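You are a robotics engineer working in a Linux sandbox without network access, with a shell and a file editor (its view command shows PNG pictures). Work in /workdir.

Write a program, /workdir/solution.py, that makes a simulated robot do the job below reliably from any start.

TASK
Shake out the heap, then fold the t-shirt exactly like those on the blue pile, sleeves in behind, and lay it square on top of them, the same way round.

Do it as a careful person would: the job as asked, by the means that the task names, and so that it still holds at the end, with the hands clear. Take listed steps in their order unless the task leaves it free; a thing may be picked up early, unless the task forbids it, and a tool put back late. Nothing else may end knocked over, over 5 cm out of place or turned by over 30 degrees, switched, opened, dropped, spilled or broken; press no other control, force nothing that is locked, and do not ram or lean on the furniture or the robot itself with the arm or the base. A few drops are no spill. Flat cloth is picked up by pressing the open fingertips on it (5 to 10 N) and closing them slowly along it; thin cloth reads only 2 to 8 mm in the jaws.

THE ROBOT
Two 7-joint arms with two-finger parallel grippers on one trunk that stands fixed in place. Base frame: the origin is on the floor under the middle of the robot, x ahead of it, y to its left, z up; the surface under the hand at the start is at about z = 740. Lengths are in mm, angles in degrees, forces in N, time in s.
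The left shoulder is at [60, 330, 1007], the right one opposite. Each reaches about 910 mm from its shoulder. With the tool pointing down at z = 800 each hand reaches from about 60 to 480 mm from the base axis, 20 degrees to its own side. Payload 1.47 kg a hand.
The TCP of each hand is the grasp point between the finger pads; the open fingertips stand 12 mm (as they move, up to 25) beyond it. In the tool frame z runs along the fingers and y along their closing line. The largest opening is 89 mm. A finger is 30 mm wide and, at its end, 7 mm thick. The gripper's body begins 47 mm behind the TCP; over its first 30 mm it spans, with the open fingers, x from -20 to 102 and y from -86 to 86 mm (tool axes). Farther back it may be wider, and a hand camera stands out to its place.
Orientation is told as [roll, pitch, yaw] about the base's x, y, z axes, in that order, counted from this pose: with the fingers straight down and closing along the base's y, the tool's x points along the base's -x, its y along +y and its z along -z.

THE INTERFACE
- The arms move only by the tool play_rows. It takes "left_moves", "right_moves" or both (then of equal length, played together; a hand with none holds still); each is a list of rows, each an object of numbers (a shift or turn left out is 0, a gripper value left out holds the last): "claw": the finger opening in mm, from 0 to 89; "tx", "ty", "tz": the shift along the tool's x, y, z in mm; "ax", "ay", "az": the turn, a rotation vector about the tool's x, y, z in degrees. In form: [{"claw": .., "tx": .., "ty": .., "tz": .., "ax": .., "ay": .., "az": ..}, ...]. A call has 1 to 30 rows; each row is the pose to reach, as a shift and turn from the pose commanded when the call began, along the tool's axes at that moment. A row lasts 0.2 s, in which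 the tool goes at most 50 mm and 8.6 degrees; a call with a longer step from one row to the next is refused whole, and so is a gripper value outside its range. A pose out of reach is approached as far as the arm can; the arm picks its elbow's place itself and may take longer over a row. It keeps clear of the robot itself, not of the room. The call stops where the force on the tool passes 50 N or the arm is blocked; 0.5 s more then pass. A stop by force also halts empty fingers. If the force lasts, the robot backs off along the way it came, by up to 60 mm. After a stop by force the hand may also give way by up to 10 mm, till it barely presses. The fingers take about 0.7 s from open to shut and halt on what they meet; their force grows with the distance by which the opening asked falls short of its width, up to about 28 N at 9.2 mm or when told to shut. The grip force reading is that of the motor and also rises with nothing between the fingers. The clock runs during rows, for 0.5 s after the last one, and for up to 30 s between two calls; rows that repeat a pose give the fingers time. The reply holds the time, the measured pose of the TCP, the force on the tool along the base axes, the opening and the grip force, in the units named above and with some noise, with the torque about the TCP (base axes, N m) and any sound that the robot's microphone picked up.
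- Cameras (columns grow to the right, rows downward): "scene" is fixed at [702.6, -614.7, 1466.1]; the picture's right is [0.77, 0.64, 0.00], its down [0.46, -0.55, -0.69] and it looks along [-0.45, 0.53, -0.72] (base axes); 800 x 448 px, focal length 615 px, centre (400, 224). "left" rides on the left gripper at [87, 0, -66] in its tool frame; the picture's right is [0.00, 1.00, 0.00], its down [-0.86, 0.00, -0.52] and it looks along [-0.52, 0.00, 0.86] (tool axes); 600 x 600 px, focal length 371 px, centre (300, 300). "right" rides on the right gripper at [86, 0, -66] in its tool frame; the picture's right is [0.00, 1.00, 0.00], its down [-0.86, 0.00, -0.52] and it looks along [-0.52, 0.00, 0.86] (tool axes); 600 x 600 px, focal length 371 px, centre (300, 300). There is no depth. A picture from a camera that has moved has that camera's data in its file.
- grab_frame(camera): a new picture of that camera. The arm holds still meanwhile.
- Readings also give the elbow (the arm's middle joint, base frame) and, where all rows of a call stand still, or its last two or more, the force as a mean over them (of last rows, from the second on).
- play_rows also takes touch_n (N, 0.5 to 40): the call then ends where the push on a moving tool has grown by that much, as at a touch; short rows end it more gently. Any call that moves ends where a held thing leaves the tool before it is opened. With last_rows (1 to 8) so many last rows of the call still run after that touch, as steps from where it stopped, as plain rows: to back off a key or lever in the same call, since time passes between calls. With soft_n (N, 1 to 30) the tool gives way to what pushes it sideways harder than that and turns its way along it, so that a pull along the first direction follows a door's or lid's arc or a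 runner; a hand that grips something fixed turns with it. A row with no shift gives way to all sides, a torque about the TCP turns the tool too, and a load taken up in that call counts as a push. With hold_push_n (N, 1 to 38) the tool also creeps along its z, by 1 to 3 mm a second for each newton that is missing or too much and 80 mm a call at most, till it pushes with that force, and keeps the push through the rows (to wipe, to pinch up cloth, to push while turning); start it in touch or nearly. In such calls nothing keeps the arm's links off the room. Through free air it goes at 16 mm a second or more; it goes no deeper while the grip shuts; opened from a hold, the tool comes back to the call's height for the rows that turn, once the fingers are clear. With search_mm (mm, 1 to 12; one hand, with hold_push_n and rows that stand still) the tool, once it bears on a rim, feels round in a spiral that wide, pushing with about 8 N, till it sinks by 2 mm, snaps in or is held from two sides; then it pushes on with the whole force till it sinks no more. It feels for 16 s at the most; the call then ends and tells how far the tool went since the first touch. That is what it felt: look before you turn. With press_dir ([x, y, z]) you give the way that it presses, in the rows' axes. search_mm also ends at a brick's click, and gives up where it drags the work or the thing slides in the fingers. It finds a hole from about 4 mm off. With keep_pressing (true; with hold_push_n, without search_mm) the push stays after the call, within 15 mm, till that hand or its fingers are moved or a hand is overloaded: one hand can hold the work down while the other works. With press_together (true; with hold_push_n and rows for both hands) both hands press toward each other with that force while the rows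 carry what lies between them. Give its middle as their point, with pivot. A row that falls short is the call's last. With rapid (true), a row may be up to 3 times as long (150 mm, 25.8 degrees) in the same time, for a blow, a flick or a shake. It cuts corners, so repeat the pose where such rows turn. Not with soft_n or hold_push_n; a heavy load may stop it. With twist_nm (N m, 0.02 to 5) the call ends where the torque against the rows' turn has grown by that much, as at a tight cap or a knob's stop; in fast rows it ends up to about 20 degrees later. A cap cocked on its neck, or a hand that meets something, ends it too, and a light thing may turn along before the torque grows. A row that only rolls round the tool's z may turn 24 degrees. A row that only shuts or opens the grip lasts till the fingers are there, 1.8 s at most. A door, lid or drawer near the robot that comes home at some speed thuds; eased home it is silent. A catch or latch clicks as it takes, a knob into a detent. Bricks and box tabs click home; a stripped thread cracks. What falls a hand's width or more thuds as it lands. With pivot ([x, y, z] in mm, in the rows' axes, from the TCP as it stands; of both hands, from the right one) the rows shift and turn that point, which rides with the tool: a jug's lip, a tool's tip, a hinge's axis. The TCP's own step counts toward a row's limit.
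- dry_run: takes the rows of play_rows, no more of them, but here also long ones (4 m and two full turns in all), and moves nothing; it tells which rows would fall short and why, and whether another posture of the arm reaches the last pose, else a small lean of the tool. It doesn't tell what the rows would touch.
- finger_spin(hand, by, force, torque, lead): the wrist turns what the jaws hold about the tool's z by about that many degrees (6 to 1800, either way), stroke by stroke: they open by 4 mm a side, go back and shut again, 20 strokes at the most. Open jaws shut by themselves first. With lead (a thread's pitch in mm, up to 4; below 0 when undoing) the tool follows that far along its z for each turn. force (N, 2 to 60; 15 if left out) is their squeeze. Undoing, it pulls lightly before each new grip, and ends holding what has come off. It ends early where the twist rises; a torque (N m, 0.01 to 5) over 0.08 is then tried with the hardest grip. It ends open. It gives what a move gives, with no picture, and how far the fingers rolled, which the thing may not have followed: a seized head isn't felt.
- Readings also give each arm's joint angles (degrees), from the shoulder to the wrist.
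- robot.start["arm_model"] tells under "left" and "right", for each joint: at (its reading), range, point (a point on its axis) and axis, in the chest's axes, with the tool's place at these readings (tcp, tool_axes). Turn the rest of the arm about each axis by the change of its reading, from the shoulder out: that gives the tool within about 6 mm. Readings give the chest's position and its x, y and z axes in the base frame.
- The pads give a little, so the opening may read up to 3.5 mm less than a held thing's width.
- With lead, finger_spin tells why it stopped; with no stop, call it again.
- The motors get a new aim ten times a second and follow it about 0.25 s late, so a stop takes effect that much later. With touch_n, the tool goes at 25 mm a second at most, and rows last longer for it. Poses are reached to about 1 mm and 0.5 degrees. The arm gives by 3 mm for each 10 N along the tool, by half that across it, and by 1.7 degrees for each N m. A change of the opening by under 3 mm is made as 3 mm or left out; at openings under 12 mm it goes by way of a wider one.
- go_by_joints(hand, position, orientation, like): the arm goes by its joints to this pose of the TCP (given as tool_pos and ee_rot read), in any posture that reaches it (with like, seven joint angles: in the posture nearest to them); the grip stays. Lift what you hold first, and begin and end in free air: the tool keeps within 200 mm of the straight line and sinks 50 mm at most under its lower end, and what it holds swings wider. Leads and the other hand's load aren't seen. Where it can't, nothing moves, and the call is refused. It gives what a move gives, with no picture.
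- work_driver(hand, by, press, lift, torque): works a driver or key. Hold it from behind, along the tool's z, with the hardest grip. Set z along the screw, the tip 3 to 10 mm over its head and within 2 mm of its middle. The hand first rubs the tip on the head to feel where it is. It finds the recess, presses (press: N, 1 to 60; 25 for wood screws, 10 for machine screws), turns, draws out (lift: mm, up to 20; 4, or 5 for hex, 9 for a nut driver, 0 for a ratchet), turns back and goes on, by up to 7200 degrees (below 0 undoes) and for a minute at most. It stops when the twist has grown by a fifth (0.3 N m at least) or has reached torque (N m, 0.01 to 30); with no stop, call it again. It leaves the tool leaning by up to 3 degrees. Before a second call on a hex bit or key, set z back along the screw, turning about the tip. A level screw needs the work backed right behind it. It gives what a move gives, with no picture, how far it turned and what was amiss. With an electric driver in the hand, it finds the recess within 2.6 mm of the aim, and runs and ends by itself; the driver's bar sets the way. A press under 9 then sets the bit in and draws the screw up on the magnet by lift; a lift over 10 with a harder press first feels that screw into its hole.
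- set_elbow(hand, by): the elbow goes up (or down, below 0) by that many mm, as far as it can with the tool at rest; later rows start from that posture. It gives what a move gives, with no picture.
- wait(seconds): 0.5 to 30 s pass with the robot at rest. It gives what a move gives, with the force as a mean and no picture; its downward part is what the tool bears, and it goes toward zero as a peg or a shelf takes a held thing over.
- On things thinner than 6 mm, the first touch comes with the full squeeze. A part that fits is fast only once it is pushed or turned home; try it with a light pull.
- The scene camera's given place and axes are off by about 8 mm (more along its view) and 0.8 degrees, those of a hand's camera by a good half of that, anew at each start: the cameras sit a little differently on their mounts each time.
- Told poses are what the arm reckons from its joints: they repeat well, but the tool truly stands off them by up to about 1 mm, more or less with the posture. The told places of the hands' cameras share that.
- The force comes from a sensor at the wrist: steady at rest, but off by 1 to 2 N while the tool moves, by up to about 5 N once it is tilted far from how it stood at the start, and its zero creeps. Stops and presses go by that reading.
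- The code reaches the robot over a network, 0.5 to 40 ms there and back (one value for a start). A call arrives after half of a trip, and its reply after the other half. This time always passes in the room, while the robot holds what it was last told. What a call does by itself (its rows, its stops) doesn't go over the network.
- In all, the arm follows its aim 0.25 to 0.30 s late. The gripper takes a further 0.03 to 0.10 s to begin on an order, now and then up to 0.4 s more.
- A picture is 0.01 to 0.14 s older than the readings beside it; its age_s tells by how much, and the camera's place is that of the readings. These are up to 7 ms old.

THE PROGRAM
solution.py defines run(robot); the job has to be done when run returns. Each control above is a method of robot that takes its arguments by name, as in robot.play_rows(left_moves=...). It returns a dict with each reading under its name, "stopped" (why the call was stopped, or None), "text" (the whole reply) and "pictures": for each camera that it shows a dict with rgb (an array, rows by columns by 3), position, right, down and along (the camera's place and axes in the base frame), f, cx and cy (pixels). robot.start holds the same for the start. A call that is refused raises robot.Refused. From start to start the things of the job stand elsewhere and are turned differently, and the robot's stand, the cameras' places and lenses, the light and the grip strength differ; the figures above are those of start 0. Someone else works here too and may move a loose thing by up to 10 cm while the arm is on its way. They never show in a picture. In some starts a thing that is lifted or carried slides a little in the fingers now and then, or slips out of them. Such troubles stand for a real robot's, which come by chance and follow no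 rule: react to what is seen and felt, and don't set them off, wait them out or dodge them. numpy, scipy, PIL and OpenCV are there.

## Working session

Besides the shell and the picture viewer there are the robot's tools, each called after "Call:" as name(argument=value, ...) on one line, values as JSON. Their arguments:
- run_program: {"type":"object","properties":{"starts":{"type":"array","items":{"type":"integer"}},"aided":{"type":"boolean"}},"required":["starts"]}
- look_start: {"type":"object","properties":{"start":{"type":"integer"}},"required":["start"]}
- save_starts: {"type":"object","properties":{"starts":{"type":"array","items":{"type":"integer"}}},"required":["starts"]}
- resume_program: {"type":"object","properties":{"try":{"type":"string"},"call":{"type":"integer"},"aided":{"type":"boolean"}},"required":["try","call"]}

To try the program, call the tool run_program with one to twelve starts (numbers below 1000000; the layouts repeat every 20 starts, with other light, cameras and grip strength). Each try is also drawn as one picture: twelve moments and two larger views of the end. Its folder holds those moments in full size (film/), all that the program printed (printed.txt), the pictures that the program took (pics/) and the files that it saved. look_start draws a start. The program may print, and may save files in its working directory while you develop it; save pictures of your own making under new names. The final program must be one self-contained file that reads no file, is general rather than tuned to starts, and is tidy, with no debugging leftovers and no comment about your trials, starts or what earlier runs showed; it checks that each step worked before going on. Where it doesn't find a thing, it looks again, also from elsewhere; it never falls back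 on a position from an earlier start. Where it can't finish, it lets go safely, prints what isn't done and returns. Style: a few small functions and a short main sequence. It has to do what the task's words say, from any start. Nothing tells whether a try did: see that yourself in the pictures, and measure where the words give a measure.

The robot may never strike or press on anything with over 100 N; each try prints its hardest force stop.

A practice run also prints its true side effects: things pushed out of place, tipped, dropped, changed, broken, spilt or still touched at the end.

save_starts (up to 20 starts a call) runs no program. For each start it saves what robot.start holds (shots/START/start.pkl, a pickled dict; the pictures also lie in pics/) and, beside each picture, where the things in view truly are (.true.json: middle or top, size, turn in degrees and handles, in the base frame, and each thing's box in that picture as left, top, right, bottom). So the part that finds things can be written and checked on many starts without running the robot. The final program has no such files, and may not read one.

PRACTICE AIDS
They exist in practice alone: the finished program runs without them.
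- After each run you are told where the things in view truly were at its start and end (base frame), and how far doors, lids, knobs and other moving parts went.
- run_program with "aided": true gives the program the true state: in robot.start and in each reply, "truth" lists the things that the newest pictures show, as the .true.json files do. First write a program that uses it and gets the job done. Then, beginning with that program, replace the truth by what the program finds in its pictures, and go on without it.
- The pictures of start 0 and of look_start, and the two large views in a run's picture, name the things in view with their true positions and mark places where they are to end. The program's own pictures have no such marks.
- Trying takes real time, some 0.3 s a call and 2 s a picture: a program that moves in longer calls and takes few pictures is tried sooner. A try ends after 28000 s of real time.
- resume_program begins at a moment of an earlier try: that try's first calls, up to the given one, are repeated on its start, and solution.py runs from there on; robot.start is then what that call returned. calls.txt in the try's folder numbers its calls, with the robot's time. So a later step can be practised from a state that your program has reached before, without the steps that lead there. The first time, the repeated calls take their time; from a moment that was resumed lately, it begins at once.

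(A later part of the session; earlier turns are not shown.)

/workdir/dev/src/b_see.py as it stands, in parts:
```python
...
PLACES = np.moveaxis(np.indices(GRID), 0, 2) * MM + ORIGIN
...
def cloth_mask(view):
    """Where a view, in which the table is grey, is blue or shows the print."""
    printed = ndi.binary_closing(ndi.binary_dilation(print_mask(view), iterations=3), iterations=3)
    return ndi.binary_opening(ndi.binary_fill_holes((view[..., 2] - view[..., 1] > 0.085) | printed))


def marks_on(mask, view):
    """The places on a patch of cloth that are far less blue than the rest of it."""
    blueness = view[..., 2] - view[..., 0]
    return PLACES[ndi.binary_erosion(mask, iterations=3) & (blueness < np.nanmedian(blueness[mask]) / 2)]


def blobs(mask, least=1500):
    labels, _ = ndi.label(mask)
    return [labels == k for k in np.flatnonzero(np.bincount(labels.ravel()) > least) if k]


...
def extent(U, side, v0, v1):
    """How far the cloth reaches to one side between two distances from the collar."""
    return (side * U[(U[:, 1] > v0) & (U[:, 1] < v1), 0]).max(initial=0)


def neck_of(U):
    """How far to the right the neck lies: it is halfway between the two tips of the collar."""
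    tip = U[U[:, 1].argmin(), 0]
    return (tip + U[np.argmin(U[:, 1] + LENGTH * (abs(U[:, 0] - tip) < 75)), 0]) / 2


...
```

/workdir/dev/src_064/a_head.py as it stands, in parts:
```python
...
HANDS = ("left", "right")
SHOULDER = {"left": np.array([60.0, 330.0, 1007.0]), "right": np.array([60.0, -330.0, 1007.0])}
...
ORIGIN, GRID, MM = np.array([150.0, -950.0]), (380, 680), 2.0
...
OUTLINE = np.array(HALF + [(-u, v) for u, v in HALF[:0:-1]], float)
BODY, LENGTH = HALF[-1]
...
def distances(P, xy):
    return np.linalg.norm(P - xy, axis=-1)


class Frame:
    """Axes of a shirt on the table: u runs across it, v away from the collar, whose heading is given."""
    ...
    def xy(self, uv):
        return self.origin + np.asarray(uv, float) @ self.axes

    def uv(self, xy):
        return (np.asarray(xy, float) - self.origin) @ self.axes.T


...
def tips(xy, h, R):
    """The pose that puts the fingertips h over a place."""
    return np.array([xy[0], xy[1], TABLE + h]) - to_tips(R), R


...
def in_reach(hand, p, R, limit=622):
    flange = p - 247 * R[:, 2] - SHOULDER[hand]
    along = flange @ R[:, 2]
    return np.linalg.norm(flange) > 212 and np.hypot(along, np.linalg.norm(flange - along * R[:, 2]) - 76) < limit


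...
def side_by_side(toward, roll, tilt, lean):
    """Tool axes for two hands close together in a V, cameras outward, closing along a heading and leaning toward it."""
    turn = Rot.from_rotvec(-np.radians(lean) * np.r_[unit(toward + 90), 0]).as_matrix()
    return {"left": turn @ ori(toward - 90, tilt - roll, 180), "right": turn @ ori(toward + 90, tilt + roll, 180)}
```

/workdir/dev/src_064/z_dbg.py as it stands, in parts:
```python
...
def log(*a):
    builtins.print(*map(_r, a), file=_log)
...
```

```bash
cd /workdir; python3 dev/show.py 065_start109 065_start111 065_start117; for s in 109 111; do grep -A22 "^side -1" runs/065_start$s/log.txt | cut -c1-260; done
```

```text
side -1 [672.63, -312.0] -0.93 5.59 [3.44, 146.24] [[161, 171], [172, 208], [165, 181], [158, 160], [159, 159], [160, 160], [163, 159]] neck [-5.0, 10.0]
lines -84.04 -80.0 -5.96
#267 [2739s 621] joints  | r [643, -232, 220] F[0.1, 0.6, -0.2] w88.9 g0 j[-14, 11, 26, 108, -13, 43, 20]
#268 [2741s 623] joints  | l [300, -100, 220] F[0.7, 0.0, -0.3] w88.9 g0 j[43, 4, 19, 110, -1, 67, 61]
#269 [2742s 625]  claw32  | r [643, -231, 80] F[0.2, 0.6, -0.3] w31.9 g0 j[-8, 23, 19, 116, -25, 24, 30]
#270 [2743s 626]  claw32  | l [250, -220, 79] F[0.2, -0.1, -0.4] w31.7 g0 j[56, 30, 18, 98, -11, 53, 77]
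#271 [2744s 627]   | l [250, -222, 40] F[0.7, -0.3, -0.2] w31.7 g0 j[57, 34, 16, 99, -12, 49, 78] | r [643, -231, 39] F[0.3, 0.1, -0.8] w31.7 g0 j[-6, 28, 15, 116, -30, 19, 34]
#272 [2749s 630] touch_n stopped in row 2 (left hand): touch; the commanded pose now li | l [250, -221, 2] F[0.3, 0.2, 1.7] w31.9 g0 j[58, 38, 15, 100, -14, 44, 79]
#273 [2757s 632] hold_push_n press_dir claw[18, 0]  | l [251, -223, 2] F[-0.4, 1.6, 8.0] w2.4 g26 j[58, 38, 15, 100, -14, 44, 78]
#274 [2769s 634] touch_n stopped in row 2 (right hand): touch; the commanded pose now l | r [644, -232, 1] F[0.5, 0.3, 0.9] w31.9 g0 j[-2, 32, 11, 116, -33, 14, 37]
#275 [2780s 636] hold_push_n press_dir claw[18, 0]  | r [645, -231, 1] F[-0.4, 0.3, 6.9] w3.3 g26 j[-2, 32, 10, 116, -33, 14, 38]
#276 [2785s 638]   | l [250, -225, 50] F[0.6, -0.1, -0.4] w2.4 g26 j[57, 33, 16, 98, -12, 50, 78] | r [641, -237, 45] F[-0.4, -0.2, -0.8] w3.3 g26 j[-6, 26, 15, 117, -28, 20, 32]
#277 [2791s 640] touch_n stopped in row 1 (right hand): touch; the commanded pose now l | l [244, -225, 49] F[1.9, -0.1, -0.3] w2.4 g26 j[58, 33, 16, 99, -12, 50, 78] | r [660, -237, 45] F[-0.6, 0.1, -0.4] w3.3 g26 j[-6, 29, 15, 112, -27, 22, 31]
#278 [2808s 644]   | l [245, -117, 18] F[2.5, -0.1, -0.2] w2.4 g26 j[51, 20, 16, 125, -9, 35, 73] | r [663, -128, 19] F[-1.3, 0.3, 0.0] w3.3 g25 j[9, 37, 11, 104, -33, 24, 46]
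#279 [2813s 645]  claw22  | l [245, -117, 18] F[0.6, -0.1, -0.3] w21.6 g0 j[51, 20, 16, 125, -9, 35, 73] | r [663, -127, 19] F[0.2, 0.3, -0.2] w22.4 g0 j[9, 37, 11, 104, -33, 24, 46]
#280 [2816s 646]   | l [247, -102, 90] F[0.4, -0.2, -0.3] w21.6 g0 j[48, 9, 18, 126, -4, 45, 68] | r [663, -112, 91] F[0.2, 0.1, -0.4] w22.4 g0 j[8, 30, 15, 102, -27, 32, 42]
#281 [2818s 649]  claw89  | l [378, 256, 342] F[0.9, -0.5, -0.3] w88.4 g0 j[32, -38, -13, 128, -9, 79, 8]
#282 [2819s 652]  claw89  | r [400, -208, 566] F[-0.3, 0.5, -0.3] w88.9 g0 j[-1, -19, 16, 78, 0, 102, 16]
#283 look [[[258.0, -157.0, 742.0], [255.0, -323.0, 755.0], [578.0, -429.0, 742.0], [547.0, -199.0, 745.0]], [677.0, -187.0, 742.0], 0.73, 763.0]
fit [684.14, -197.69] -2.86 [2.15, 4.72, 7.16, 7.56, 8.13]
side 1 [684.14, -197.69] -2.86 7.16 [-0.42, 142.2] [[86, 177], [86, 236], [85, 207], [85, 158], [85, 159], [83, 160], [78, 157]] neck [-10.0, 8.0]
lines 87.01 71.34 -9.67
#284 [2821s 655] joints  | r [653, -268, 220] F[0.2, -0.2, -0.4] w88.9 g0 j[-24, 13, 33, 107, -15, 44, 20]
--
side -1 [672.65, -330.5] -0.56 6.64 [-0.29, 152.29] [[172, 174], [195, 195], [179, 173], [160, 160], [160, 160], [159, 159], [160, 158]] neck [6.0, 10.0]
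lines -84.39 -69.85 4.55
#493 [4433s 1171] joints  | r [645, -261, 220] F[0.4, 0.7, -0.6] w88.9 g0 j[-24, 11, 33, 108, -13, 43, 16]
#494 [4435s 1173] joints  | l [301, -100, 220] F[0.0, -0.2, -0.8] w88.4 g0 j[43, 4, 18, 109, -1, 67, 61]
#495 [4436s 1175]  claw32  | r [645, -260, 79] F[0.5, 1.0, -0.6] w31.7 g0 j[-17, 23, 24, 117, -28, 24, 28]
#496 [4437s 1177]  claw32  | l [249, -243, 81] F[0.1, -0.5, -0.6] w31.7 g0 j[58, 34, 17, 92, -11, 56, 78]
#497 [4438s 1178]   | l [251, -242, 40] F[0.0, -0.4, -0.3] w31.7 g0 j[58, 37, 16, 94, -13, 51, 79] | r [645, -260, 40] F[0.7, 0.3, 0.0] w31.7 g0 j[-14, 28, 20, 117, -32, 20, 32]
#498 [4443s 1181] touch_n stopped in row 2 (left hand): touch; the commanded pose now li | l [250, -242, 3] F[-0.1, -0.9, 1.2] w31.7 g0 j[59, 41, 15, 94, -14, 47, 80]
#499 [4469s 1187] hold_push_n press_dir claw[18, 0]  | l [250, -243, 2] F[0.2, 1.2, 7.5] w2.9 g13 j[59, 41, 15, 94, -14, 46, 80]
#500 [4481s 1190] touch_n stopped in row 2 (right hand): touch; the commanded pose now l | r [646, -260, 1] F[0.7, 0.5, 0.8] w31.7 g0 j[-10, 33, 15, 116, -36, 15, 35]
#501 [4489s 1192] hold_push_n press_dir claw[18, 0]  | r [647, -261, 1] F[-0.2, -0.3, 6.8] w2.9 g26 j[-9, 33, 14, 116, -36, 15, 36]
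#502 [4493s 1192]  claw0  | l [250, -243, 2] F[0.2, -0.4, 1.1] w2.9 g12 j[59, 41, 15, 95, -14, 46, 80] | r [647, -261, 1] F[-0.2, -0.3, 6.8] w2.9 g26 j[-9, 33, 14, 116, -36, 15, 36]
#503 [4499s 1193]   | l [250, -243, 49] F[-0.2, -0.4, -1.1] w2.9 g12 j[59, 37, 16, 93, -12, 52, 78] | r [643, -262, 45] F[0.4, 0.7, -0.4] w2.9 g26 j[-14, 27, 20, 117, -31, 19, 31]
#504 [4505s 1195] touch_n stopped in row 1 (left hand): touch; the commanded pose now li | l [244, -243, 49] F[1.2, -0.7, -0.6] w2.9 g12 j[59, 36, 16, 94, -12, 52, 79] | r [663, -262, 44] F[-1.0, 0.5, -0.6] w2.9 g26 j[-13, 30, 20, 113, -30, 21, 30]
#505 [4523s 1200]   | l [245, -118, 18] F[1.3, -0.8, -0.3] w2.9 g12 j[52, 20, 16, 125, -10, 36, 74] | r [664, -135, 18] F[-0.8, 0.2, -0.4] w2.9 g25 j[3, 37, 16, 104, -38, 25, 47]
#506 [4527s 1201]  claw22  | l [245, -118, 18] F[-0.2, -0.6, -0.4] w21.6 g0 j[52, 20, 16, 125, -10, 36, 74] | r [664, -136, 19] F[0.6, 0.8, -0.4] w21.6 g0 j[3, 37, 16, 104, -38, 25, 47]
#507 [4529s 1203]   | l [244, -102, 90] F[0.2, -0.5, -0.6] w21.6 g0 j[49, 9, 18, 126, -4, 45, 69] | r [664, -122, 90] F[0.5, 0.4, -0.6] w21.6 g0 j[2, 30, 21, 102, -31, 33, 43]
#508 [4531s 1206]  claw89  | l [381, 256, 337] F[-0.1, -0.5, -0.3] w88.9 g0 j[33, -37, -14, 129, -9, 78, 7]
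#509 [4532s 1210]  claw89  | r [401, -206, 566] F[0.3, 0.7, -0.1] w88.9 g0 j[-8, -20, 20, 78, 3, 102, 14]
#510 look [[[248.0, -155.0, 742.0], [255.0, -332.0, 763.0], [610.0, -352.0, 762.0], [560.0, -209.0, 744.0]], [671.0, -194.0, 742.0], 0.71, 769.0]
fit [683.87, -164.2] 4.87 [5.73, 9.28, 16.35, 19.07, 20.55]
side 1 [683.87, -164.2] 4.87 16.35 [14.05, 155.63] [[59, 165], [73, 218], [80, 195], [85, 170], [86, 163], [90, 155], [98, 150]] neck [29.0, 15.0]
RESTART the shirt does not lie straight for folding
side -1 [669.66, -293.6] 0.99 4.23 [6.78, 145.88] [[161, 175], [179, 202], [181, 196], [156, 159], [159, 158], [160, 157], [161, 158]] neck [1.0, 9.0]
lines -86.39 -76.02 0.37
#402 [4324s 991] joints  | r [639, -217, 220] F[0.5, -0.4, 0.1] w88.8 g0 j[-14, 11, 28, 108, -13, 43, 19]
#403 [4325s 993] joints  | l [300, -100, 221] F[0.5, 0.7, 0.6] w88.8 g0 j[51, 4, 10, 110, -1, 67, 62]
#404 [4326s 995]  claw32  | r [638, -218, 81] F[0.1, -0.2, 0.1] w32.0 g0 j[-8, 22, 20, 117, -26, 24, 30]
#405 [4327s 997]  claw32  | l [258, -215, 80] F[0.6, 0.8, 0.8] w31.6 g0 j[55, 30, 17, 99, -11, 53, 78]
#406 [4328s 998]   | l [259, -214, 40] F[0.7, 0.7, 0.9] w31.6 g0 j[56, 33, 16, 101, -12, 47, 78] | r [639, -218, 39] F[0.5, -1.2, 0.5] w32.0 g0 j[-5, 27, 16, 117, -30, 19, 34]
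#407 [4334s 1000] touch_n stopped in row 2 (left hand): touch; the commanded pose now li | l [258, -215, 3] F[0.8, 0.6, 2.5] w31.6 g0 j[57, 37, 15, 101, -13, 43, 79]
#408 [4345s 1003] hold_push_n press_dir claw[18, 0]  | l [257, -216, 3] F[0.7, 0.0, 6.6] w4.0 g28 j[57, 37, 15, 102, -13, 43, 80]
#409 [4357s 1005] touch_n stopped in row 2 (right hand): touch; the commanded pose now l | r [639, -218, 2] F[0.7, -0.5, 1.4] w32.0 g0 j[-2, 32, 12, 116, -34, 15, 37]
#410 [4367s 1007] hold_push_n press_dir claw[18, 0]  | r [640, -217, 2] F[-1.1, -0.7, 7.6] w3.6 g24 j[-2, 32, 12, 116, -34, 14, 37]
#411 [4374s 1008]   | l [258, -220, 49] F[0.9, 1.1, 0.6] w4.0 g28 j[56, 33, 16, 99, -12, 50, 79] | r [637, -225, 46] F[0.4, -0.6, -0.3] w3.2 g24 j[-7, 26, 17, 118, -29, 20, 32]
#412 [4383s 1010] touch_n stopped in row 1 (right hand): touch; the commanded pose now l | l [252, -221, 49] F[2.2, 0.7, 0.8] w4.0 g28 j[57, 33, 16, 99, -12, 50, 79] | r [656, -225, 45] F[-1.6, -0.3, 0.3] w3.2 g24 j[-7, 29, 17, 113, -28, 21, 30]
#413 [4400s 1014]   | l [251, -124, 19] F[2.4, 0.7, 1.0] w4.0 g27 j[52, 22, 16, 123, -10, 36, 75] | r [656, -128, 18] F[-1.9, -1.0, 0.0] w3.2 g24 j[8, 36, 12, 106, -34, 23, 45]
#414 [4404s 1015]  claw22  | l [251, -124, 18] F[0.4, 0.8, 1.0] w22.0 g0 j[51, 22, 16, 124, -10, 36, 75] | r [655, -126, 18] F[0.1, -0.5, 0.1] w22.4 g0 j[8, 36, 12, 106, -34, 23, 45]
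#415 [4406s 1017]   | l [251, -108, 90] F[0.7, 1.1, 0.7] w22.0 g0 j[49, 11, 18, 124, -5, 46, 71] | r [655, -113, 89] F[0.1, -0.8, -0.4] w22.4 g0 j[6, 29, 16, 105, -28, 31, 40]
#416 [4408s 1020]  claw89  | l [381, 266, 340] F[0.8, 0.8, 1.1] w88.8 g0 j[32, -38, -14, 128, -10, 79, 6]
#417 [4410s 1023]  claw89  | r [402, -203, 566] F[-0.2, -0.5, -0.2] w88.8 g0 j[-2, -19, 18, 77, 1, 102, 16]
#418 look [[[240.0, -162.0, 742.0], [258.0, -336.0, 753.0], [571.0, -431.0, 747.0], [564.0, -237.0, 748.0]], [661.0, -187.0, 742.0], 0.74, 761.0]
fit [673.12, -198.06] -0.85 [2.7, 5.83, 7.46, 9.92, 10.78]
side 1 [673.12, -198.06] -0.85 7.46 [0.91, 147.3] [[89, 181], [89, 242], [88, 206], [89, 155], [88, 158], [87, 159], [84, 160]] neck [-11.0, 12.0]
lines 88.7 74.66 -8.03
#419 [4412s 1026] joints  | r [643, -272, 220] F[0.0, -0.8, 0.4] w88.8 g0 j[-27, 11, 36, 109, -13, 43, 16]
--
side -1 [659.6, -313.4] -0.66 6.35 [3.12, 143.76] [[157, 179], [178, 194], [172, 164], [159, 153], [158, 154], [159, 155], [159, 155]] neck [5.0, 10.0]
lines -86.39 -70.79 5.6
#616 [5777s 1503] joints  | r [631, -242, 219] F[0.3, -0.3, 0.0] w88.4 g0 j[-25, 9, 36, 111, -13, 42, 19]
#617 [5778s 1505] joints  | l [300, -101, 220] F[1.1, 1.4, 1.4] w88.8 g0 j[44, 4, 18, 109, -1, 67, 61]
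#618 [5778s 1506]  claw32  | r [631, -241, 80] F[0.4, 0.0, 0.0] w32.4 g0 j[-17, 22, 27, 119, -30, 24, 33]
#619 [5779s 1508]  claw32  | l [254, -223, 80] F[1.2, 0.9, 1.2] w32.0 g0 j[55, 31, 19, 98, -12, 54, 78]
#620 [5780s 1509]   | l [254, -222, 40] F[1.1, 1.1, 0.9] w31.6 g0 j[55, 34, 18, 99, -13, 49, 78] | r [630, -243, 40] F[0.6, -0.9, -0.6] w32.4 g0 j[-14, 26, 22, 119, -35, 19, 37]
#621 [5784s 1511] touch_n stopped in row 2 (left hand): touch; the commanded pose now li | l [254, -223, 4] F[1.1, 0.6, 2.8] w32.0 g0 j[56, 38, 17, 99, -14, 45, 79]
#622 [5794s 1513] hold_push_n press_dir claw[18, 0]  | l [254, -223, 3] F[0.5, 0.7, 6.5] w3.6 g28 j[56, 38, 17, 99, -15, 44, 79]
#623 [5812s 1516] touch_n stopped in row 2 (right hand): touch; the commanded pose now l | r [631, -243, 3] F[0.9, -0.7, 0.7] w32.4 g0 j[-10, 31, 17, 118, -40, 15, 41]
#624 [5829s 1518] hold_push_n press_dir claw[18, 0]  | r [633, -241, 2] F[-0.2, -0.7, 6.8] w2.8 g28 j[-9, 32, 16, 118, -41, 14, 42]
#625 [5840s 1519]   | l [254, -226, 49] F[1.3, 1.1, 1.0] w3.6 g28 j[56, 34, 18, 98, -13, 50, 78] | r [629, -247, 44] F[0.3, 0.0, -0.7] w2.8 g28 j[-14, 26, 22, 120, -34, 20, 35]
#626 [5855s 1521] touch_n stopped in row 1 (right hand): touch; the commanded pose now l | l [248, -226, 50] F[2.9, 1.0, 0.8] w3.6 g28 j[56, 34, 18, 98, -13, 50, 79] | r [648, -248, 44] F[-1.4, -0.5, 0.0] w2.8 g28 j[-14, 28, 22, 115, -33, 22, 34]
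#627 [5886s 1525]   | l [249, -118, 17] F[2.8, 1.3, 1.0] w3.6 g28 j[50, 21, 18, 125, -10, 36, 74] | r [650, -139, 19] F[-1.2, -0.8, -0.1] w2.8 g28 j[1, 35, 18, 107, -41, 24, 50]
#628 [5891s 1526]  claw22  | l [248, -118, 17] F[1.1, 1.1, 1.1] w21.6 g0 j[50, 21, 18, 125, -10, 36, 74] | r [650, -138, 18] F[0.4, 0.0, -0.7] w22.0 g0 j[1, 36, 18, 107, -41, 24, 50]
#629 [5893s 1528]   | l [249, -103, 90] F[1.1, 1.0, 1.3] w21.6 g0 j[47, 10, 20, 126, -4, 45, 69] | r [650, -122, 90] F[0.3, -0.3, -0.4] w22.0 g0 j[0, 29, 23, 106, -33, 33, 45]
#630 [5894s 1531]  claw89  | l [381, 268, 341] F[1.0, 0.8, 1.0] w88.8 g0 j[30, -38, -14, 128, -9, 78, 4]
#631 [5896s 1535]  claw89  | r [399, -209, 564] F[0.5, -0.3, -0.2] w88.8 g0 j[-10, -21, 21, 79, 4, 101, 13]
#632 look [[[240.0, -160.0, 742.0], [245.0, -334.0, 754.0], [587.0, -365.0, 751.0], [549.0, -227.0, 742.0]], [659.0, -199.0, 742.0], 0.69, 766.0]
fit [676.09, -166.09] 4.08 [6.12, 12.85, 18.29, 21.57, 24.38]
side 1 [676.09, -166.09] 4.08 18.29 [22.75, 152.37] [[52, 164], [61, 227], [67, 197], [75, 169], [82, 160], [88, 156], [89, 150]] neck [32.0, 19.0]
RESTART the shirt does not lie straight for folding
#633 [5898s 1536]  claw36  | l [382, 267, 341] F[1.1, 1.1, 0.9] w36.0 g0 j[30, -37, -13, 128, -9, 78, 5] | r [399, -210, 564] F[0.5, -0.3, -0.4] w35.6 g0 j[-10, -21, 21, 79, 4, 101, 13]
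```

View /tmp/m.png

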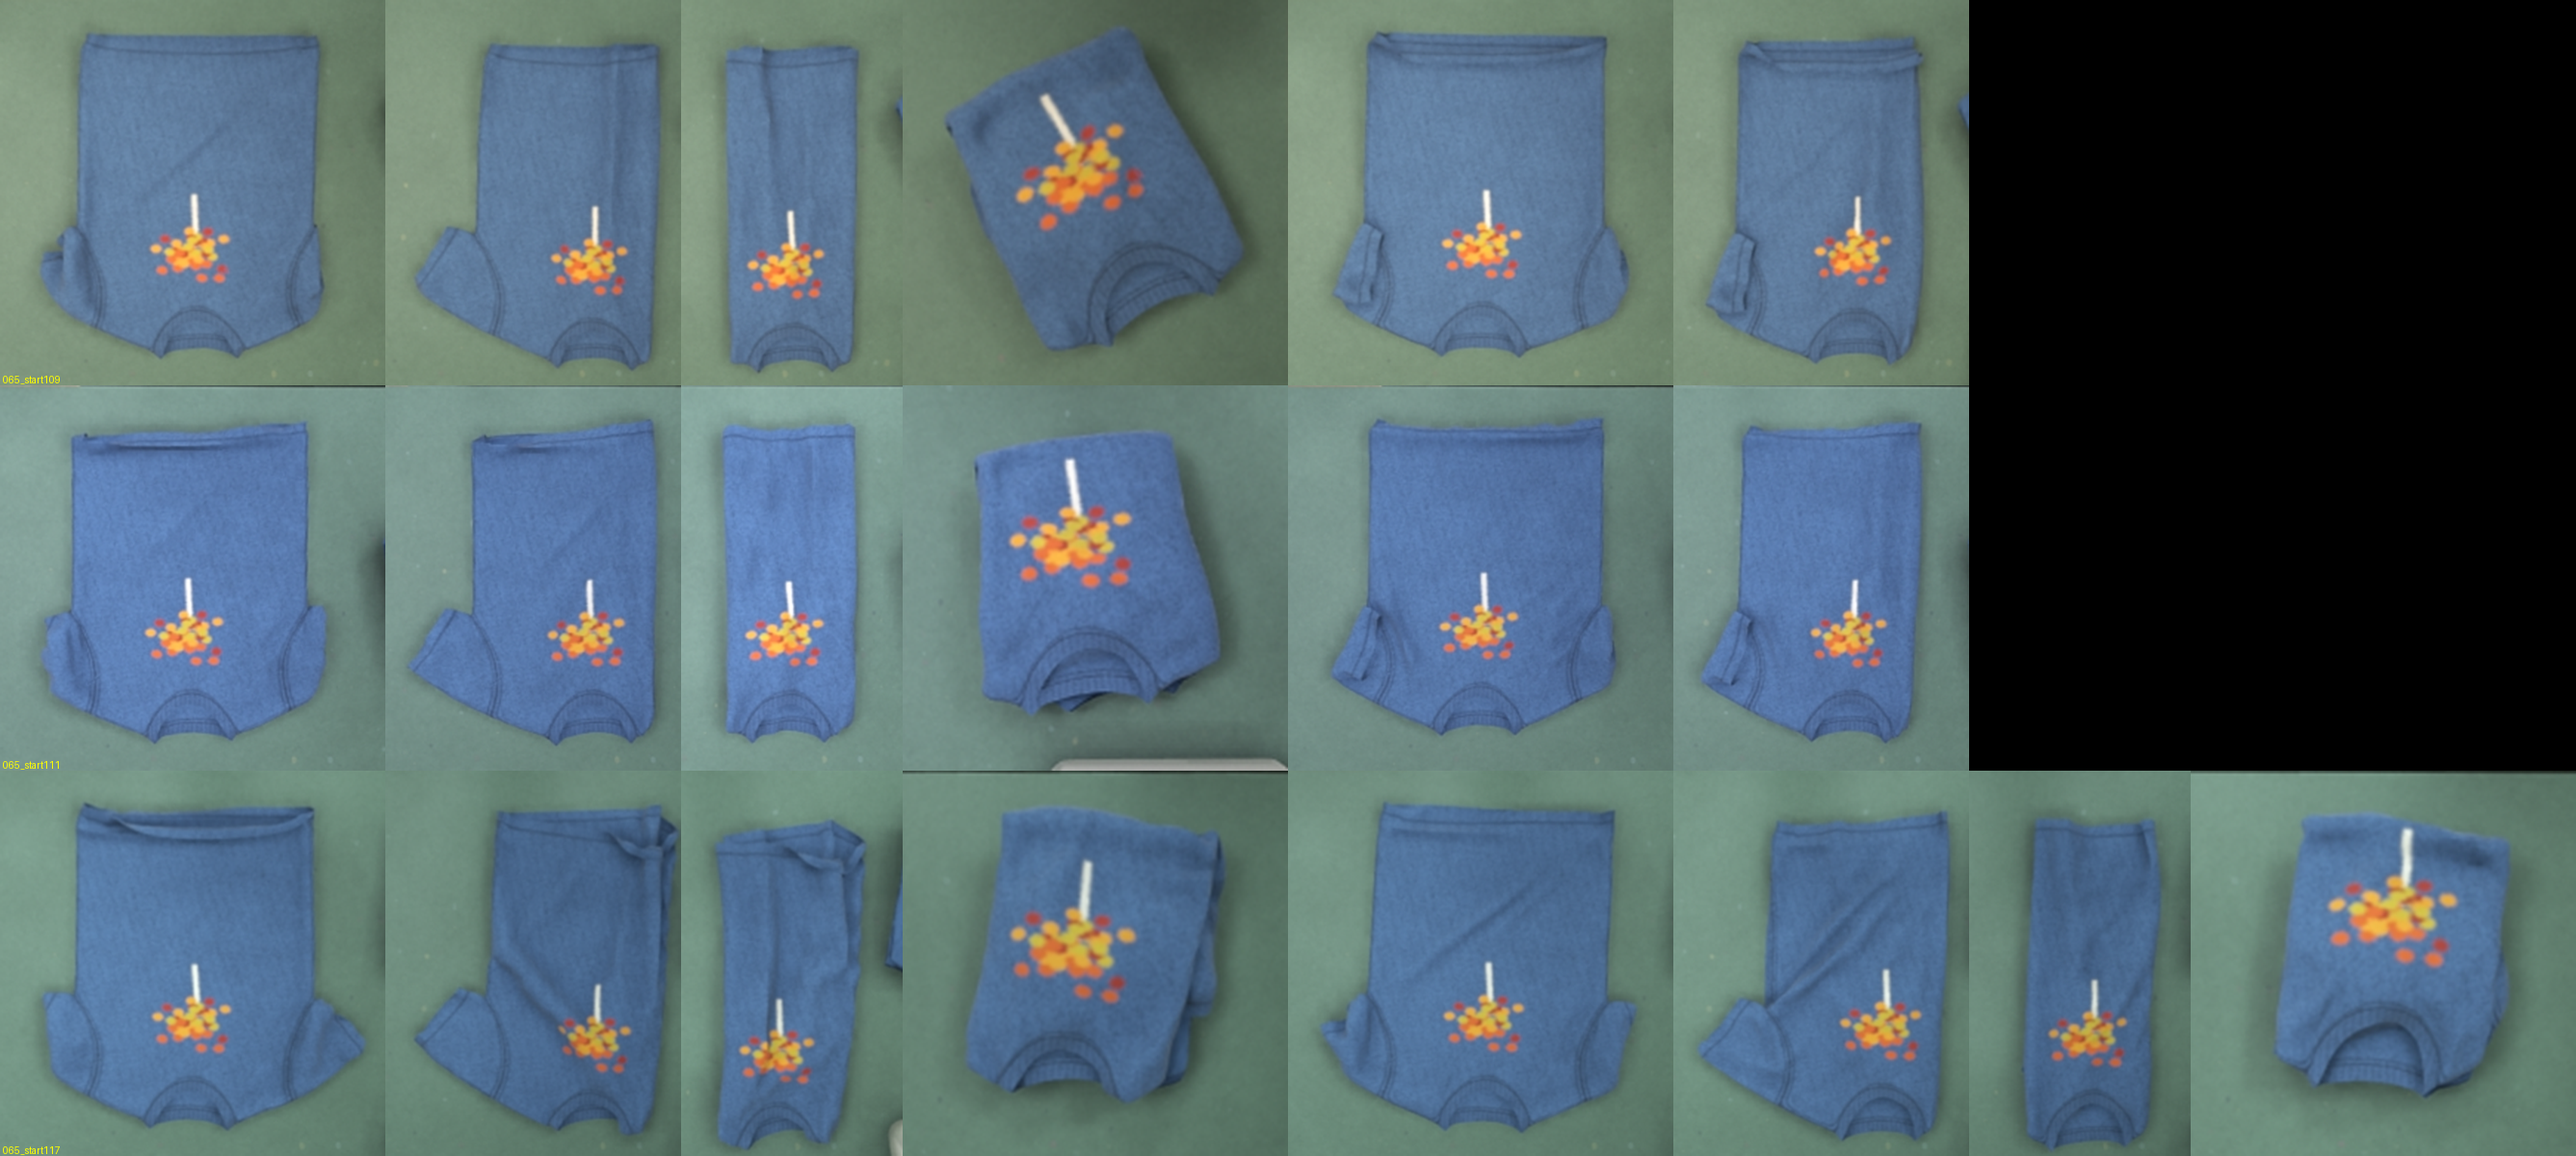

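```bash
cd /workdir; for s in 111 114 119; do grep -B3 -A7 "^lean" runs/065_start$s/log.txt | head -12 | cut -c1-260; done; ls dev; cat dev/harness.py; cat /tmp/x.py /tmp/s.py
```

```text
#445 [4616s 1082] hold_push_n press_dir claw[40, 26, 0]  | r [432, -258, 3] F[0.7, -0.3, 8.2] w6.4 g22 j[-39, 9, 46, 149, 18, 24, 78]
#446 [4652s 1089]   | l [596, 133, 284] F[1.2, 0.0, 0.5] w6.4 g17 j[34, 6, -16, 102, 8, 58, 115] | r [619, 14, 282] F[0.1, 0.8, -0.4] w6.0 g22 j[-10, 29, 49, 82, -6, 60, 111]
#447 [4657s 1090]   | l [605, 153, 286] F[1.1, 0.2, 0.6] w6.4 g17 j[33, 5, -17, 102, 8, 57, 113] | r [628, 34, 286] F[0.2, 0.8, -0.2] w6.0 g22 j[-6, 32, 48, 77, -8, 60, 112]
lean 22 4.9 {'left': -56.77, 'right': 54.99}
SNAP half 60.65 [[-30.0, 8.0, -168.0], [73.0, 17.0, -169.0], [39.0, 13.0, -144.0], [19.0, 8.0, -144.0]]
#449 [4696s 1096]   | l [374, 102, 47] F[6.1, 1.5, 12.2] w8.0 g21 j[-33, -22, 84, 160, 18, 8, 137] | r [395, -11, 49] F[3.7, -0.1, 5.8] w6.4 g23 j[35, 6, 4, 152, -31, -5, 146]
#450 [4714s 1098]  claw[20, 25, 35, 45, 50, 50]  | l [328, 96, 47] F[1.1, 0.9, 0.8] w50.0 g0 j[-15, -25, 74, 164, 24, 13, 138] | r [353, -18, 46] F[0.8, -0.5, 0.3] w50.4 g0 j[47, 2, -7, 156, -42, -4, 158]
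#451 [4721s 1102]   | l [467, 124, 211] F[0.7, 0.8, 0.6] w50.0 g0 j[-16, -10, 36, 126, 21, 56, 111] | r [490, 5, 210] F[0.1, -0.6, 0.0] w50.4 g0 j[46, 9, -17, 109, 30, 58, 94]
#452 [4723s 1104]  claw89  | l [300, 520, 339] F[0.6, 0.5, 0.9] w88.8 g0 j[-16, -42, -15, 131, -10, 80, 2]
#453 [4724s 1108]  claw89  | r [460, 65, 421] F[0.6, -1.0, -0.3] w88.8 g0 j[56, 10, -6, 73, -14, 84, 50]
#454 look [[[504.0, 123.0, 799.0], [534.0, -11.0, 789.0], [528.0, 43.0, 789.0], [517.0, 59.0, 788.0]], [580.0, 58.0, 783.0], 0.3, 821.0]
#234 [2414s 547] touch_n stopped in row 2 (right hand): touch; the commanded pose now l | r [434, -256, 2] F[0.1, 0.1, 2.2] w54.1 g0 j[-27, 9, 33, 147, 28, 27, 69]
#235 [2434s 550] hold_push_n press_dir claw[40, 26, 0]  | r [435, -256, 4] F[0.1, -0.3, 5.9] w6.8 g23 j[-27, 8, 34, 147, 28, 27, 68]
#236 [2494s 557]   | l [550, 121, 298] F[-0.7, -1.9, 0.1] w5.4 g19 j[30, 11, -12, 88, 12, 82, 84] | r [506, 15, 296] F[0.7, 1.7, -0.2] w6.8 g22 j[-21, 2, 55, 108, 16, 52, 138]
lean 10 8.0 {'left': -55.05, 'right': 50.5}
SNAP half 57.41 [[-36.0, 27.0, -177.0], [48.0, 11.0, -172.0], [17.0, 15.0, -162.0], [10.0, 21.0, -152.0]]
#238 [2549s 562]   | l [326, 209, 58] F[-0.4, -1.1, 0.3] w5.4 g20 j[28, -27, -4, 173, -3, 25, 93] | r [284, 107, 58] F[1.1, 1.7, 0.3] w6.8 g22 j[115, 15, -48, 138, 7, 15, 174]
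#239 [2562s 564]  claw[20, 25, 35, 45, 50, 50]  | l [292, 223, 67] F[0.2, 0.0, 0.1] w50.3 g0 j[27, -42, -3, 179, -3, 33, 94] | r [250, 122, 66] F[0.8, 0.9, 0.4] w49.6 g0 j[131, 18, -59, 137, 11, 18, 176]
#240 [2565s 566]   | l [421, 175, 226] F[-0.2, -0.5, 0.5] w50.3 g0 j[32, -16, -13, 129, 9, 67, 84] | r [376, 66, 226] F[-0.1, 0.5, -0.1] w49.6 g0 j[158, 24, -115, 130, 49, 44, 127]
#241 [2566s 568]  claw89  | l [298, 520, 340] F[0.1, 0.3, -0.2] w88.7 g0 j[20, -55, -33, 129, -31, 91, 25]
#242 [2569s 573]  claw89  | r [377, 81, 420] F[-0.1, 0.9, 0.2] w88.7 g0 j[131, 11, -80, 82, -5, 84, 52]
#243 look [[[459.0, 138.0, 793.0], [414.0, 59.0, 787.0], [436.0, 91.0, 784.0], [432.0, 101.0, 784.0]], [483.0, 65.0, 783.0], 0.28, 823.0]
#199 [2077s 469] hold_push_n press_dir claw[40, 26, 0]  | r [454, -255, 4] F[-0.1, 0.1, 5.7] w8.0 g9 j[-34, 12, 41, 145, 11, 25, 85]
#200 [2084s 469]  claw0  | l [455, -148, 6] F[0.1, 0.2, 3.0] w7.7 g9 j[58, 41, -9, 94, 13, 42, 131] | r [454, -255, 4] F[-0.1, 0.2, 5.9] w8.0 g9 j[-34, 12, 41, 145, 12, 25, 85]
#201 [2133s 475]   | l [588, 80, 306] F[-0.3, -0.6, 0.6] w7.2 g7 j[34, 9, -14, 93, 16, 66, 89] | r [554, -36, 305] F[0.6, 2.7, -1.6] w7.7 g8 j[-32, 2, 63, 107, 6, 50, 131]
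lean 22 4.12 {'left': -56.0, 'right': 54.0}
SNAP half 60.21 [[-30.0, 16.0, -175.0], [37.0, 31.0, -164.0], [24.0, 20.0, -167.0], [-11.0, 17.0, -143.0]]
#203 [2190s 480]   | l [360, 143, 67] F[-0.7, -0.5, 1.3] w7.2 g8 j[27, -18, 7, 172, 0, 4, 107] | r [328, 33, 67] F[1.0, 3.3, -1.7] w7.7 g8 j[-34, -27, 100, 147, 26, 13, 149]
#204 [2201s 482]  claw[20, 25, 35, 45, 50, 50]  | l [322, 152, 77] F[-0.6, 0.4, 0.5] w49.6 g0 j[32, -31, 5, 178, -4, 11, 114] | r [291, 42, 78] F[0.6, 2.4, -1.6] w49.9 g0 j[-22, -30, 93, 148, 28, 19, 154]
#205 [2203s 484]   | l [455, 118, 235] F[0.5, 0.0, 0.1] w49.6 g0 j[37, -7, -14, 120, 14, 66, 91] | r [422, 2, 236] F[0.4, 1.1, -1.1] w49.9 g0 j[-10, -13, 45, 126, 32, 49, 123]
#206 [2205s 488]  claw89  | l [302, 520, 340] F[-0.2, 0.4, 0.3] w88.8 g0 j[23, -55, -34, 128, -32, 92, 26]
#207 [2208s 492]  claw89  | r [418, 58, 420] F[1.2, 1.9, -0.9] w88.8 g0 j[2, 6, 56, 81, -22, 85, 58]
#208 look [[[494.0, 81.0, 787.0], [446.0, 9.0, 796.0], [462.0, 27.0, 783.0], [474.0, 61.0, 786.0]], [543.0, 17.0, 783.0], 0.3, 821.0]
base.py
build.py
chain.py
core.py
crop.py
harness.py
kin.py
layouts.py
lib2.py
looks.py
mont.py
off.py
ol.py
plans.py
res.py
show.py
show2.py
show3.py
show4.py
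src
src_026
src_031
src_032
src_044
src_053
src_057
src_064
stages.py
summ.py
u1.py
vstack.py
x1.py
x2.py
x3.py
x4.py
"""usage: harness.py run_start -> /tmp/h.py, which sets up the Scene as that try found it"""
import sys,re
L=open(f'/workdir/runs/{sys.argv[1]}/log.txt').read().splitlines()
num=lambda l:[float(x) for x in re.findall(r"-?\d+\.?\d*",l)]
k=next(i for i,l in enumerate(L) if l.startswith('room'))
c=num(next(l for l in L if l.startswith('calibration'))); p=num([l for l in L[:k] if l.startswith('pile?')][-1]); r=num(L[k])
open('/tmp/h.py','w').write(f'''
import os
RUN = int(os.path.basename(os.getcwd())[:3])
def _init(self, arms):
    self.arms, self.error, self.top, self.colour = arms, np.array({c[1:7]}), {c[9]} - TABLE, None
    self.pile, self.size = Frame({p[:2]}, {p[2]}), np.array({p[3:5]}) + 10
    self.pile_mask = (abs(self.pile.uv(PLACES)) < self.size / 2).all(2)
    self.printed = np.tile([4, 36.0], (570, 1))
    self.edge, self.left, self.right = {r}; self.near, self.left = max(self.edge + 60, 272), min(self.left, -62)
Scene.__init__ = _init
''')
def _run(robot):
    arms = Arms(robot); scene = Scene(arms)
    frame = Frame([655, -336], 0) if STAGE < 2 else Frame([660, -215], 0)
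    for side in (-1, 1)[max(STAGE - 1, 0):]:
        frame = fold_behind(arms, scene, frame, side)
    stack(arms, scene)
    with suppress(Askew): check_stack(arms, scene)
    for pat in PATS:
        pat_sides(arms, scene, **pat)
        with suppress(Askew): check_stack(arms, scene)
STAGE=3
PATS=[]
V.update({62: {}, 63: dict(lean=18, cup=4)}[RUN]); log(V)
```

```bash
cd /workdir; cat > /tmp/reach.py <<'E'
import re,glob,json
exec(open('/workdir/dev/src/a_head.py').read())
def need(hand,p,R):
    flange = p - 247 * R[:, 2] - SHOULDER[hand]
    along = flange @ R[:, 2]
    return np.hypot(along, np.linalg.norm(flange - along * R[:, 2]) - 76), np.linalg.norm(flange)
piles={}
for f in glob.glob('runs/0[4-6]*_start*/log.txt'):
    s=int(re.search(r'start(\d+)',f)[1])%20
    for l in open(f):
        n=[float(x) for x in re.findall(r"-?\d+\.?\d*",l)]
        if l.startswith('pile?') and 150<n[3]<300 and n[4]<300 and n[5]>.8: piles[s]=n
for s,n in sorted(piles.items()):
    pile=Frame(n[:2],n[2]); top=40; fold=237; stop=99
    across={'left':-55,'right':55}; roll=np.clip((pile.origin[1]-30)/7,-5,8)
    def holding(on,v,h,lean,cup=0):
        tools = side_by_side(on.collar, roll, 9 + cup, lean)
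        return {hand: tips(on.xy([u + np.sign(u) * (2 + cup / 3), v]), h, tools[hand]) for hand, u in across.items()}
    lean = next((lean for lean in range(22, -10, -4) if all(in_reach(hand, *pose) for hand, pose in holding(pile, stop + 30, top + 28, lean).items())), -10)
    hang=top+fold-15
    fr=Frame((780 if s==13 else 695,-200),0)
    W=[holding(fr,fold-40,hang+40,0,8),holding(pile,stop-fold,hang+40,max(lean-10,0),8),holding(pile,stop-90,top+89,lean/2,8),holding(pile,stop,top+22,lean),holding(pile,stop+25,top+110,lean/2),holding(pile,0,top+190,0,10)]
    print(s,np.round(n[:3]),lean,[[round(need(h,*w[h])[0]) for h in HANDS] for w in W])
E
python3 /tmp/reach.py
```

```text
0 [371.  55. -25.] 14 [[605, 465], [530, 435], [304, 290], [167, 305], [220, 330], [393, 337]]
1 [425.  56. -21.] 22 [[605, 465], [527, 461], [323, 318], [173, 311], [235, 337], [428, 376]]
2 [397.  75.   7.] 22 [[613, 463], [453, 511], [260, 326], [178, 238], [232, 277], [357, 408]]
3 [371. -19.  13.] 22 [[575, 472], [420, 487], [254, 285], [229, 164], [263, 224], [327, 387]]
4 [428. 170. -15.] 14 [[618, 462], [534, 535], [307, 395], [164, 389], [219, 407], [399, 434]]
5 [436. 121.  13.] 22 [[618, 462], [467, 573], [273, 390], [184, 288], [239, 324], [371, 470]]
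6 [349.  74.   6.] 22 [[613, 463], [420, 472], [225, 289], [154, 217], [211, 256], [325, 371]]
7 [376.  39.  27.] 22 [[598, 467], [398, 536], [244, 336], [247, 195], [279, 250], [314, 434]]
8 [349. 103.   0.] 10 [[618, 462], [478, 508], [245, 315], [153, 271], [206, 294], [328, 368]]
9 [388.  66.  25.] 22 [[610, 464], [413, 550], [250, 353], [236, 219], [273, 267], [328, 446]]
10 [402.  47.  18.] 22 [[602, 466], [435, 538], [262, 341], [223, 217], [263, 266], [343, 434]]
11 [479.  66.  12.] 22 [[610, 464], [507, 586], [324, 398], [242, 280], [287, 321], [411, 483]]
12 [345.  51.   0.] 22 [[603, 466], [429, 453], [230, 275], [145, 219], [203, 258], [331, 355]]
13 [465. 147.   5.] 22 [[674, 531], [498, 585], [296, 414], [173, 333], [233, 364], [399, 485]]
14 [398. 118. -22.] 10 [[618, 462], [548, 478], [312, 337], [179, 347], [225, 367], [394, 374]]
15 [399.  53.   5.] 22 [[604, 465], [459, 504], [266, 318], [181, 231], [233, 273], [361, 402]]
16 [394.   6. -15.] 22 [[581, 470], [501, 455], [300, 292], [171, 261], [226, 297], [398, 367]]
17 [372.  13.  -7.] 22 [[584, 470], [466, 455], [267, 281], [160, 232], [214, 273], [363, 362]]
18 [427. 115.  10.] 22 [[618, 462], [464, 556], [269, 375], [176, 280], [232, 315], [368, 453]]
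19 [438.  59. -16.] 22 [[607, 465], [528, 481], [325, 329], [181, 302], [241, 331], [428, 392]]
```

```bash
cd /workdir; for f in runs/06[45]_start*/log.txt; do echo $(dirname $f | cut -d/ -f2) $(grep -m1 ^calibration $f | cut -c12-) $(grep -m1 ^RESULT $f | sed "s/.*'neck'/neck/; s/'own.*'top'/top/"); done
```

```text
064_start80 4 [0.44, -0.16, 0.2, 1.47, 0.49, 4.29, 334.55, 67.92, 787.2] 1.01 neck: [13.0, -111.0], top: 826.0, 'est': [[1.0, 2.0], -1]}
064_start81 4 [-0.44, 0.01, -0.11, 0.27, 0.26, -4.34, 387.01, 65.38, 772.81] 1.28 neck: [10.0, -94.0], top: 827.0, 'est': [[-6.0, -1.0], -2]}
064_start82 4 [0.06, -0.18, 0.04, 6.06, -1.59, 1.51, 362.64, 69.88, 775.39] 2.08 neck: [48.0, -105.0], top: 837.0, 'est': [[-5.0, -0.0], -2]}
064_start83 4 [-0.15, -0.1, -0.43, 3.37, 4.54, -4.41, 334.08, -32.74, 770.57] 2.33
064_start84 4 [0.22, 0.04, 0.26, -1.84, -0.96, 1.76, 394.1, 176.57, 774.64] 0.53 neck: [5.0, -100.0], top: 823.0, 'est': [[-4.0, 4.0], -1]}
064_start85 4 [0.34, -0.14, -0.37, -4.53, -4.35, 5.4, 399.05, 112.67, 782.36] 2.87 neck: [18.0, -100.0], top: 828.0, 'est': [[-5.0, 5.0], -1]}
064_start86 4 [-0.16, 0.17, 0.38, 1.26, 1.41, -1.89, 314.83, 74.17, 782.09] 0.94 neck: [6.0, -97.0], top: 829.0, 'est': [[-6.0, -1.0], -1]}
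064_start88 4 [-0.39, 0.35, -0.22, -3.66, -1.13, -3.27, 311.08, 97.79, 770.2] 1.35 neck: [30.0, -99.0], top: 828.0, 'est': [[-4.0, -2.0], -1]}
064_start89 4 [0.22, 0.03, 0.3, 0.16, -0.28, 2.67, 359.26, 45.2, 774.85] 0.48 neck: [9.0, -103.0], top: 822.0, 'est': [[-6.0, 2.0], -2]}
064_start91 3 [-0.2, -0.07, -0.06, 0.86, -1.81, -0.94, 443.26, 54.99, 767.37] 0.2
064_start93 4 [0.2, 0.03, -0.33, -2.78, 2.83, 0.19, 431.95, 144.54, 767.57] 0.68
064_start94 4 [0.15, 0.11, 0.46, -0.29, -2.38, 3.73, 360.52, 130.59, 769.24] 1.03 neck: [-3.0, -99.0], top: 822.0, 'est': [[-3.0, -1.0], -1]}
065_start102 4 [-0.1, 0.13, 0.04, 2.59, -5.6, 2.57, 363.11, 69.66, 770.69] 3.69 neck: [5.0, -105.0], top: 826.0, 'est': [[-8.0, -0.0], -2]}
065_start103 4 [-0.27, 0.03, -0.32, -2.82, 1.87, -4.68, 334.29, -30.86, 772.93] 1.5 neck: [12.0, -109.0], top: 822.0, 'est': [[-7.0, 0.0], -2]}
065_start108 4 [-0.6, 0.22, -0.08, -1.14, -1.15, -5.47, 310.22, 96.51, 771.46] 1.69 neck: [1.0, -104.0], top: 819.0, 'est': [[-1.0, -3.0], -1]}
065_start109 4 [-0.04, -0.28, -0.3, 1.3, 2.89, -2.63, 356.5, 46.7, 775.42] 0.92 neck: [-4.0, -106.0], top: 820.0, 'est': [[-6.0, 4.0], -1]}
065_start110 4 [0.29, -0.27, -0.24, 2.02, -1.93, 3.56, 369.65, 30.12, 779.25] 1.55 neck: [18.0, -104.0], top: 825.0, 'est': [[-6.0, 2.0], -2]}
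065_start111 4 [-0.54, -0.04, -0.39, 0.79, -0.08, -5.62, 442.42, 55.29, 760.81] 1.7 neck: [26.0, -96.0], top: 821.0, 'est': [[-3.0, 1.0], -2]}
065_start112 4 [0.24, -0.48, -0.01, 4.63, 0.03, 2.07, 308.25, 48.86, 763.5] 1.2 neck: [3.0, -100.0], top: 819.0, 'est': [[-5.0, -3.0], -1]}
065_start113 4 [-0.35, -0.23, -0.13, 5.89, 1.18, -4.33, 429.66, 142.29, 773.97] 1.6
065_start114 4 [-0.22, -0.05, 0.11, 2.71, -3.31, 0.96, 363.48, 128.65, 775.45] 1.08 neck: [16.0, -98.0], top: 823.0, 'est': [[-3.0, 0.0], -1]}
065_start115 4 [0.05, 0.02, -0.01, 1.94, -4.1, 2.58, 361.62, 45.16, 771.79] 2.14 neck: [-1.0, -104.0], top: 827.0, 'est': [[-4.0, -1.0], -2]}
065_start117 4 [-0.18, 0.11, -0.3, -3.38, -1.09, -1.5, 334.28, 16.4, 777.61] 0.63 neck: [7.0, -102.0], top: 824.0, 'est': [[-0.0, 2.0], 0]}
065_start119 4 [-0.29, -0.09, -0.39, -2.45, -2.74, -1.88, 402.38, 65.52, 785.67] 1.09 neck: [12.0, -114.0], top: 821.0, 'est': [[-1.0, -2.0], -1]}
```

```bash
cd /workdir; cat > dev/fitlab.py <<'E'
import re,glob,sys,ast
log=lambda *a:None
exec(open('/workdir/dev/src/a_head.py').read())
def load(f):
    rgb=cv2.imread(f)[...,::-1].astype('f4'); ok=rgb.sum(2)>0
    rgb=cv2.GaussianBlur(rgb+1,(0,0),0.7); v=rgb/rgb.sum(2,keepdims=True); v[~ndi.binary_erosion(ok,iterations=3)]=np.nan
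    col=3*np.nanmedian(v[60:280],axis=(0,1)); rgb=rgb/col; v=rgb/rgb.sum(2,keepdims=True); v[~ndi.binary_erosion(ok,iterations=3)]=np.nan
    return v
def fit2(mask,start,least_u):
    depth = (ndi.distance_transform_edt(~mask) - ndi.distance_transform_edt(mask)) * MM
    ring = np.vstack([np.linspace(a, b, int(distances(a, b) / 8), endpoint=False) for a, b in zip(OUTLINE, np.roll(OUTLINE, -1, 0))])
    ring = ring[(ring[:, 0] > least_u) & (ring[:, 1] < LENGTH - 35) & ((ring[:,1]<45)|(ring[:,1]>200))]
    def frame(x): return Frame(Frame(x[:2], x[2] / 4).xy([0, -LENGTH / 2]), x[2] / 4)
    def misfit(x): return ndi.map_coordinates(depth, ((frame(x).xy(ring) - ORIGIN) / MM).T, order=1, mode="nearest")
    x = np.r_[start.xy([0, LENGTH / 2]), 4 * start.collar]
    for softness in (20, 6):
        simplex = x + np.vstack([np.zeros(3), 20 * np.eye(3)])
        x = minimize(lambda x: np.log1p((misfit(x) / softness) ** 2).mean(), x, method="Nelder-Mead", options=dict(initial_simplex=simplex, xatol=0.3, fatol=1e-4)).x
    return frame(x), np.percentile(abs(misfit(x)), 90)
if __name__=='__main__':
  for f in sorted(glob.glob('runs/06[45]_start*/log.txt')):
    d=f.rsplit('/',1)[0]; prev=None
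    for l in open(f):
        m=re.match(r'#(\d+) look (.*)',l)
        if m: last=int(m[1]); truth=m[2]
        if l.startswith('side '):
            n=[float(x) for x in re.findall(r"-?\d+\.?\d*",l)]; side=n[0]
            v=load(f'{d}/raw_{last:03d}.png'); c=Frame(n[1:3],n[3]).xy([40,214]); 
            mask=max(blobs(cloth_mask(v)),key=lambda p:p[tuple(((c-ORIGIN)/MM).astype(int))]*p.sum())
            guess=Frame(PLACES[mask].mean(0)+[LENGTH/2,0],0) if side<0 else Frame([prev.origin[0],n[2]-10],prev.collar)
            fr,mis=fit2(mask,guess,-np.inf if side<0 else -60); prev=fr
            U=fr.uv(PLACES[mask]); neck=ast.literal_eval(truth)[1]
            print(d[5:],int(side),'old',np.round(n[1:5],1),n[-2:],'| new',fr.origin.round(),round(fr.collar,1),round(mis,1),fr.uv(neck[:2]).round(),round(neck_of(U)),fr.uv(marks_on(mask,v)).mean(0).round(),[round(extent(U,-1,a,a+20)) for a in (60,160,260,380)],[round(extent(U,1,a,a+20)) for a in (220,300,380)])
E
python3 dev/fitlab.py
```

```text
Traceback (most recent call last):
  File "/workdir/dev/fitlab.py", line 29, in <module>
    mask=max(blobs(cloth_mask(v)),key=lambda p:p[tuple(((c-ORIGIN)/MM).astype(int))]*p.sum())
             ^^^^^
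NameError: name 'blobs' is not defined. Did you mean: 'glob'?
```

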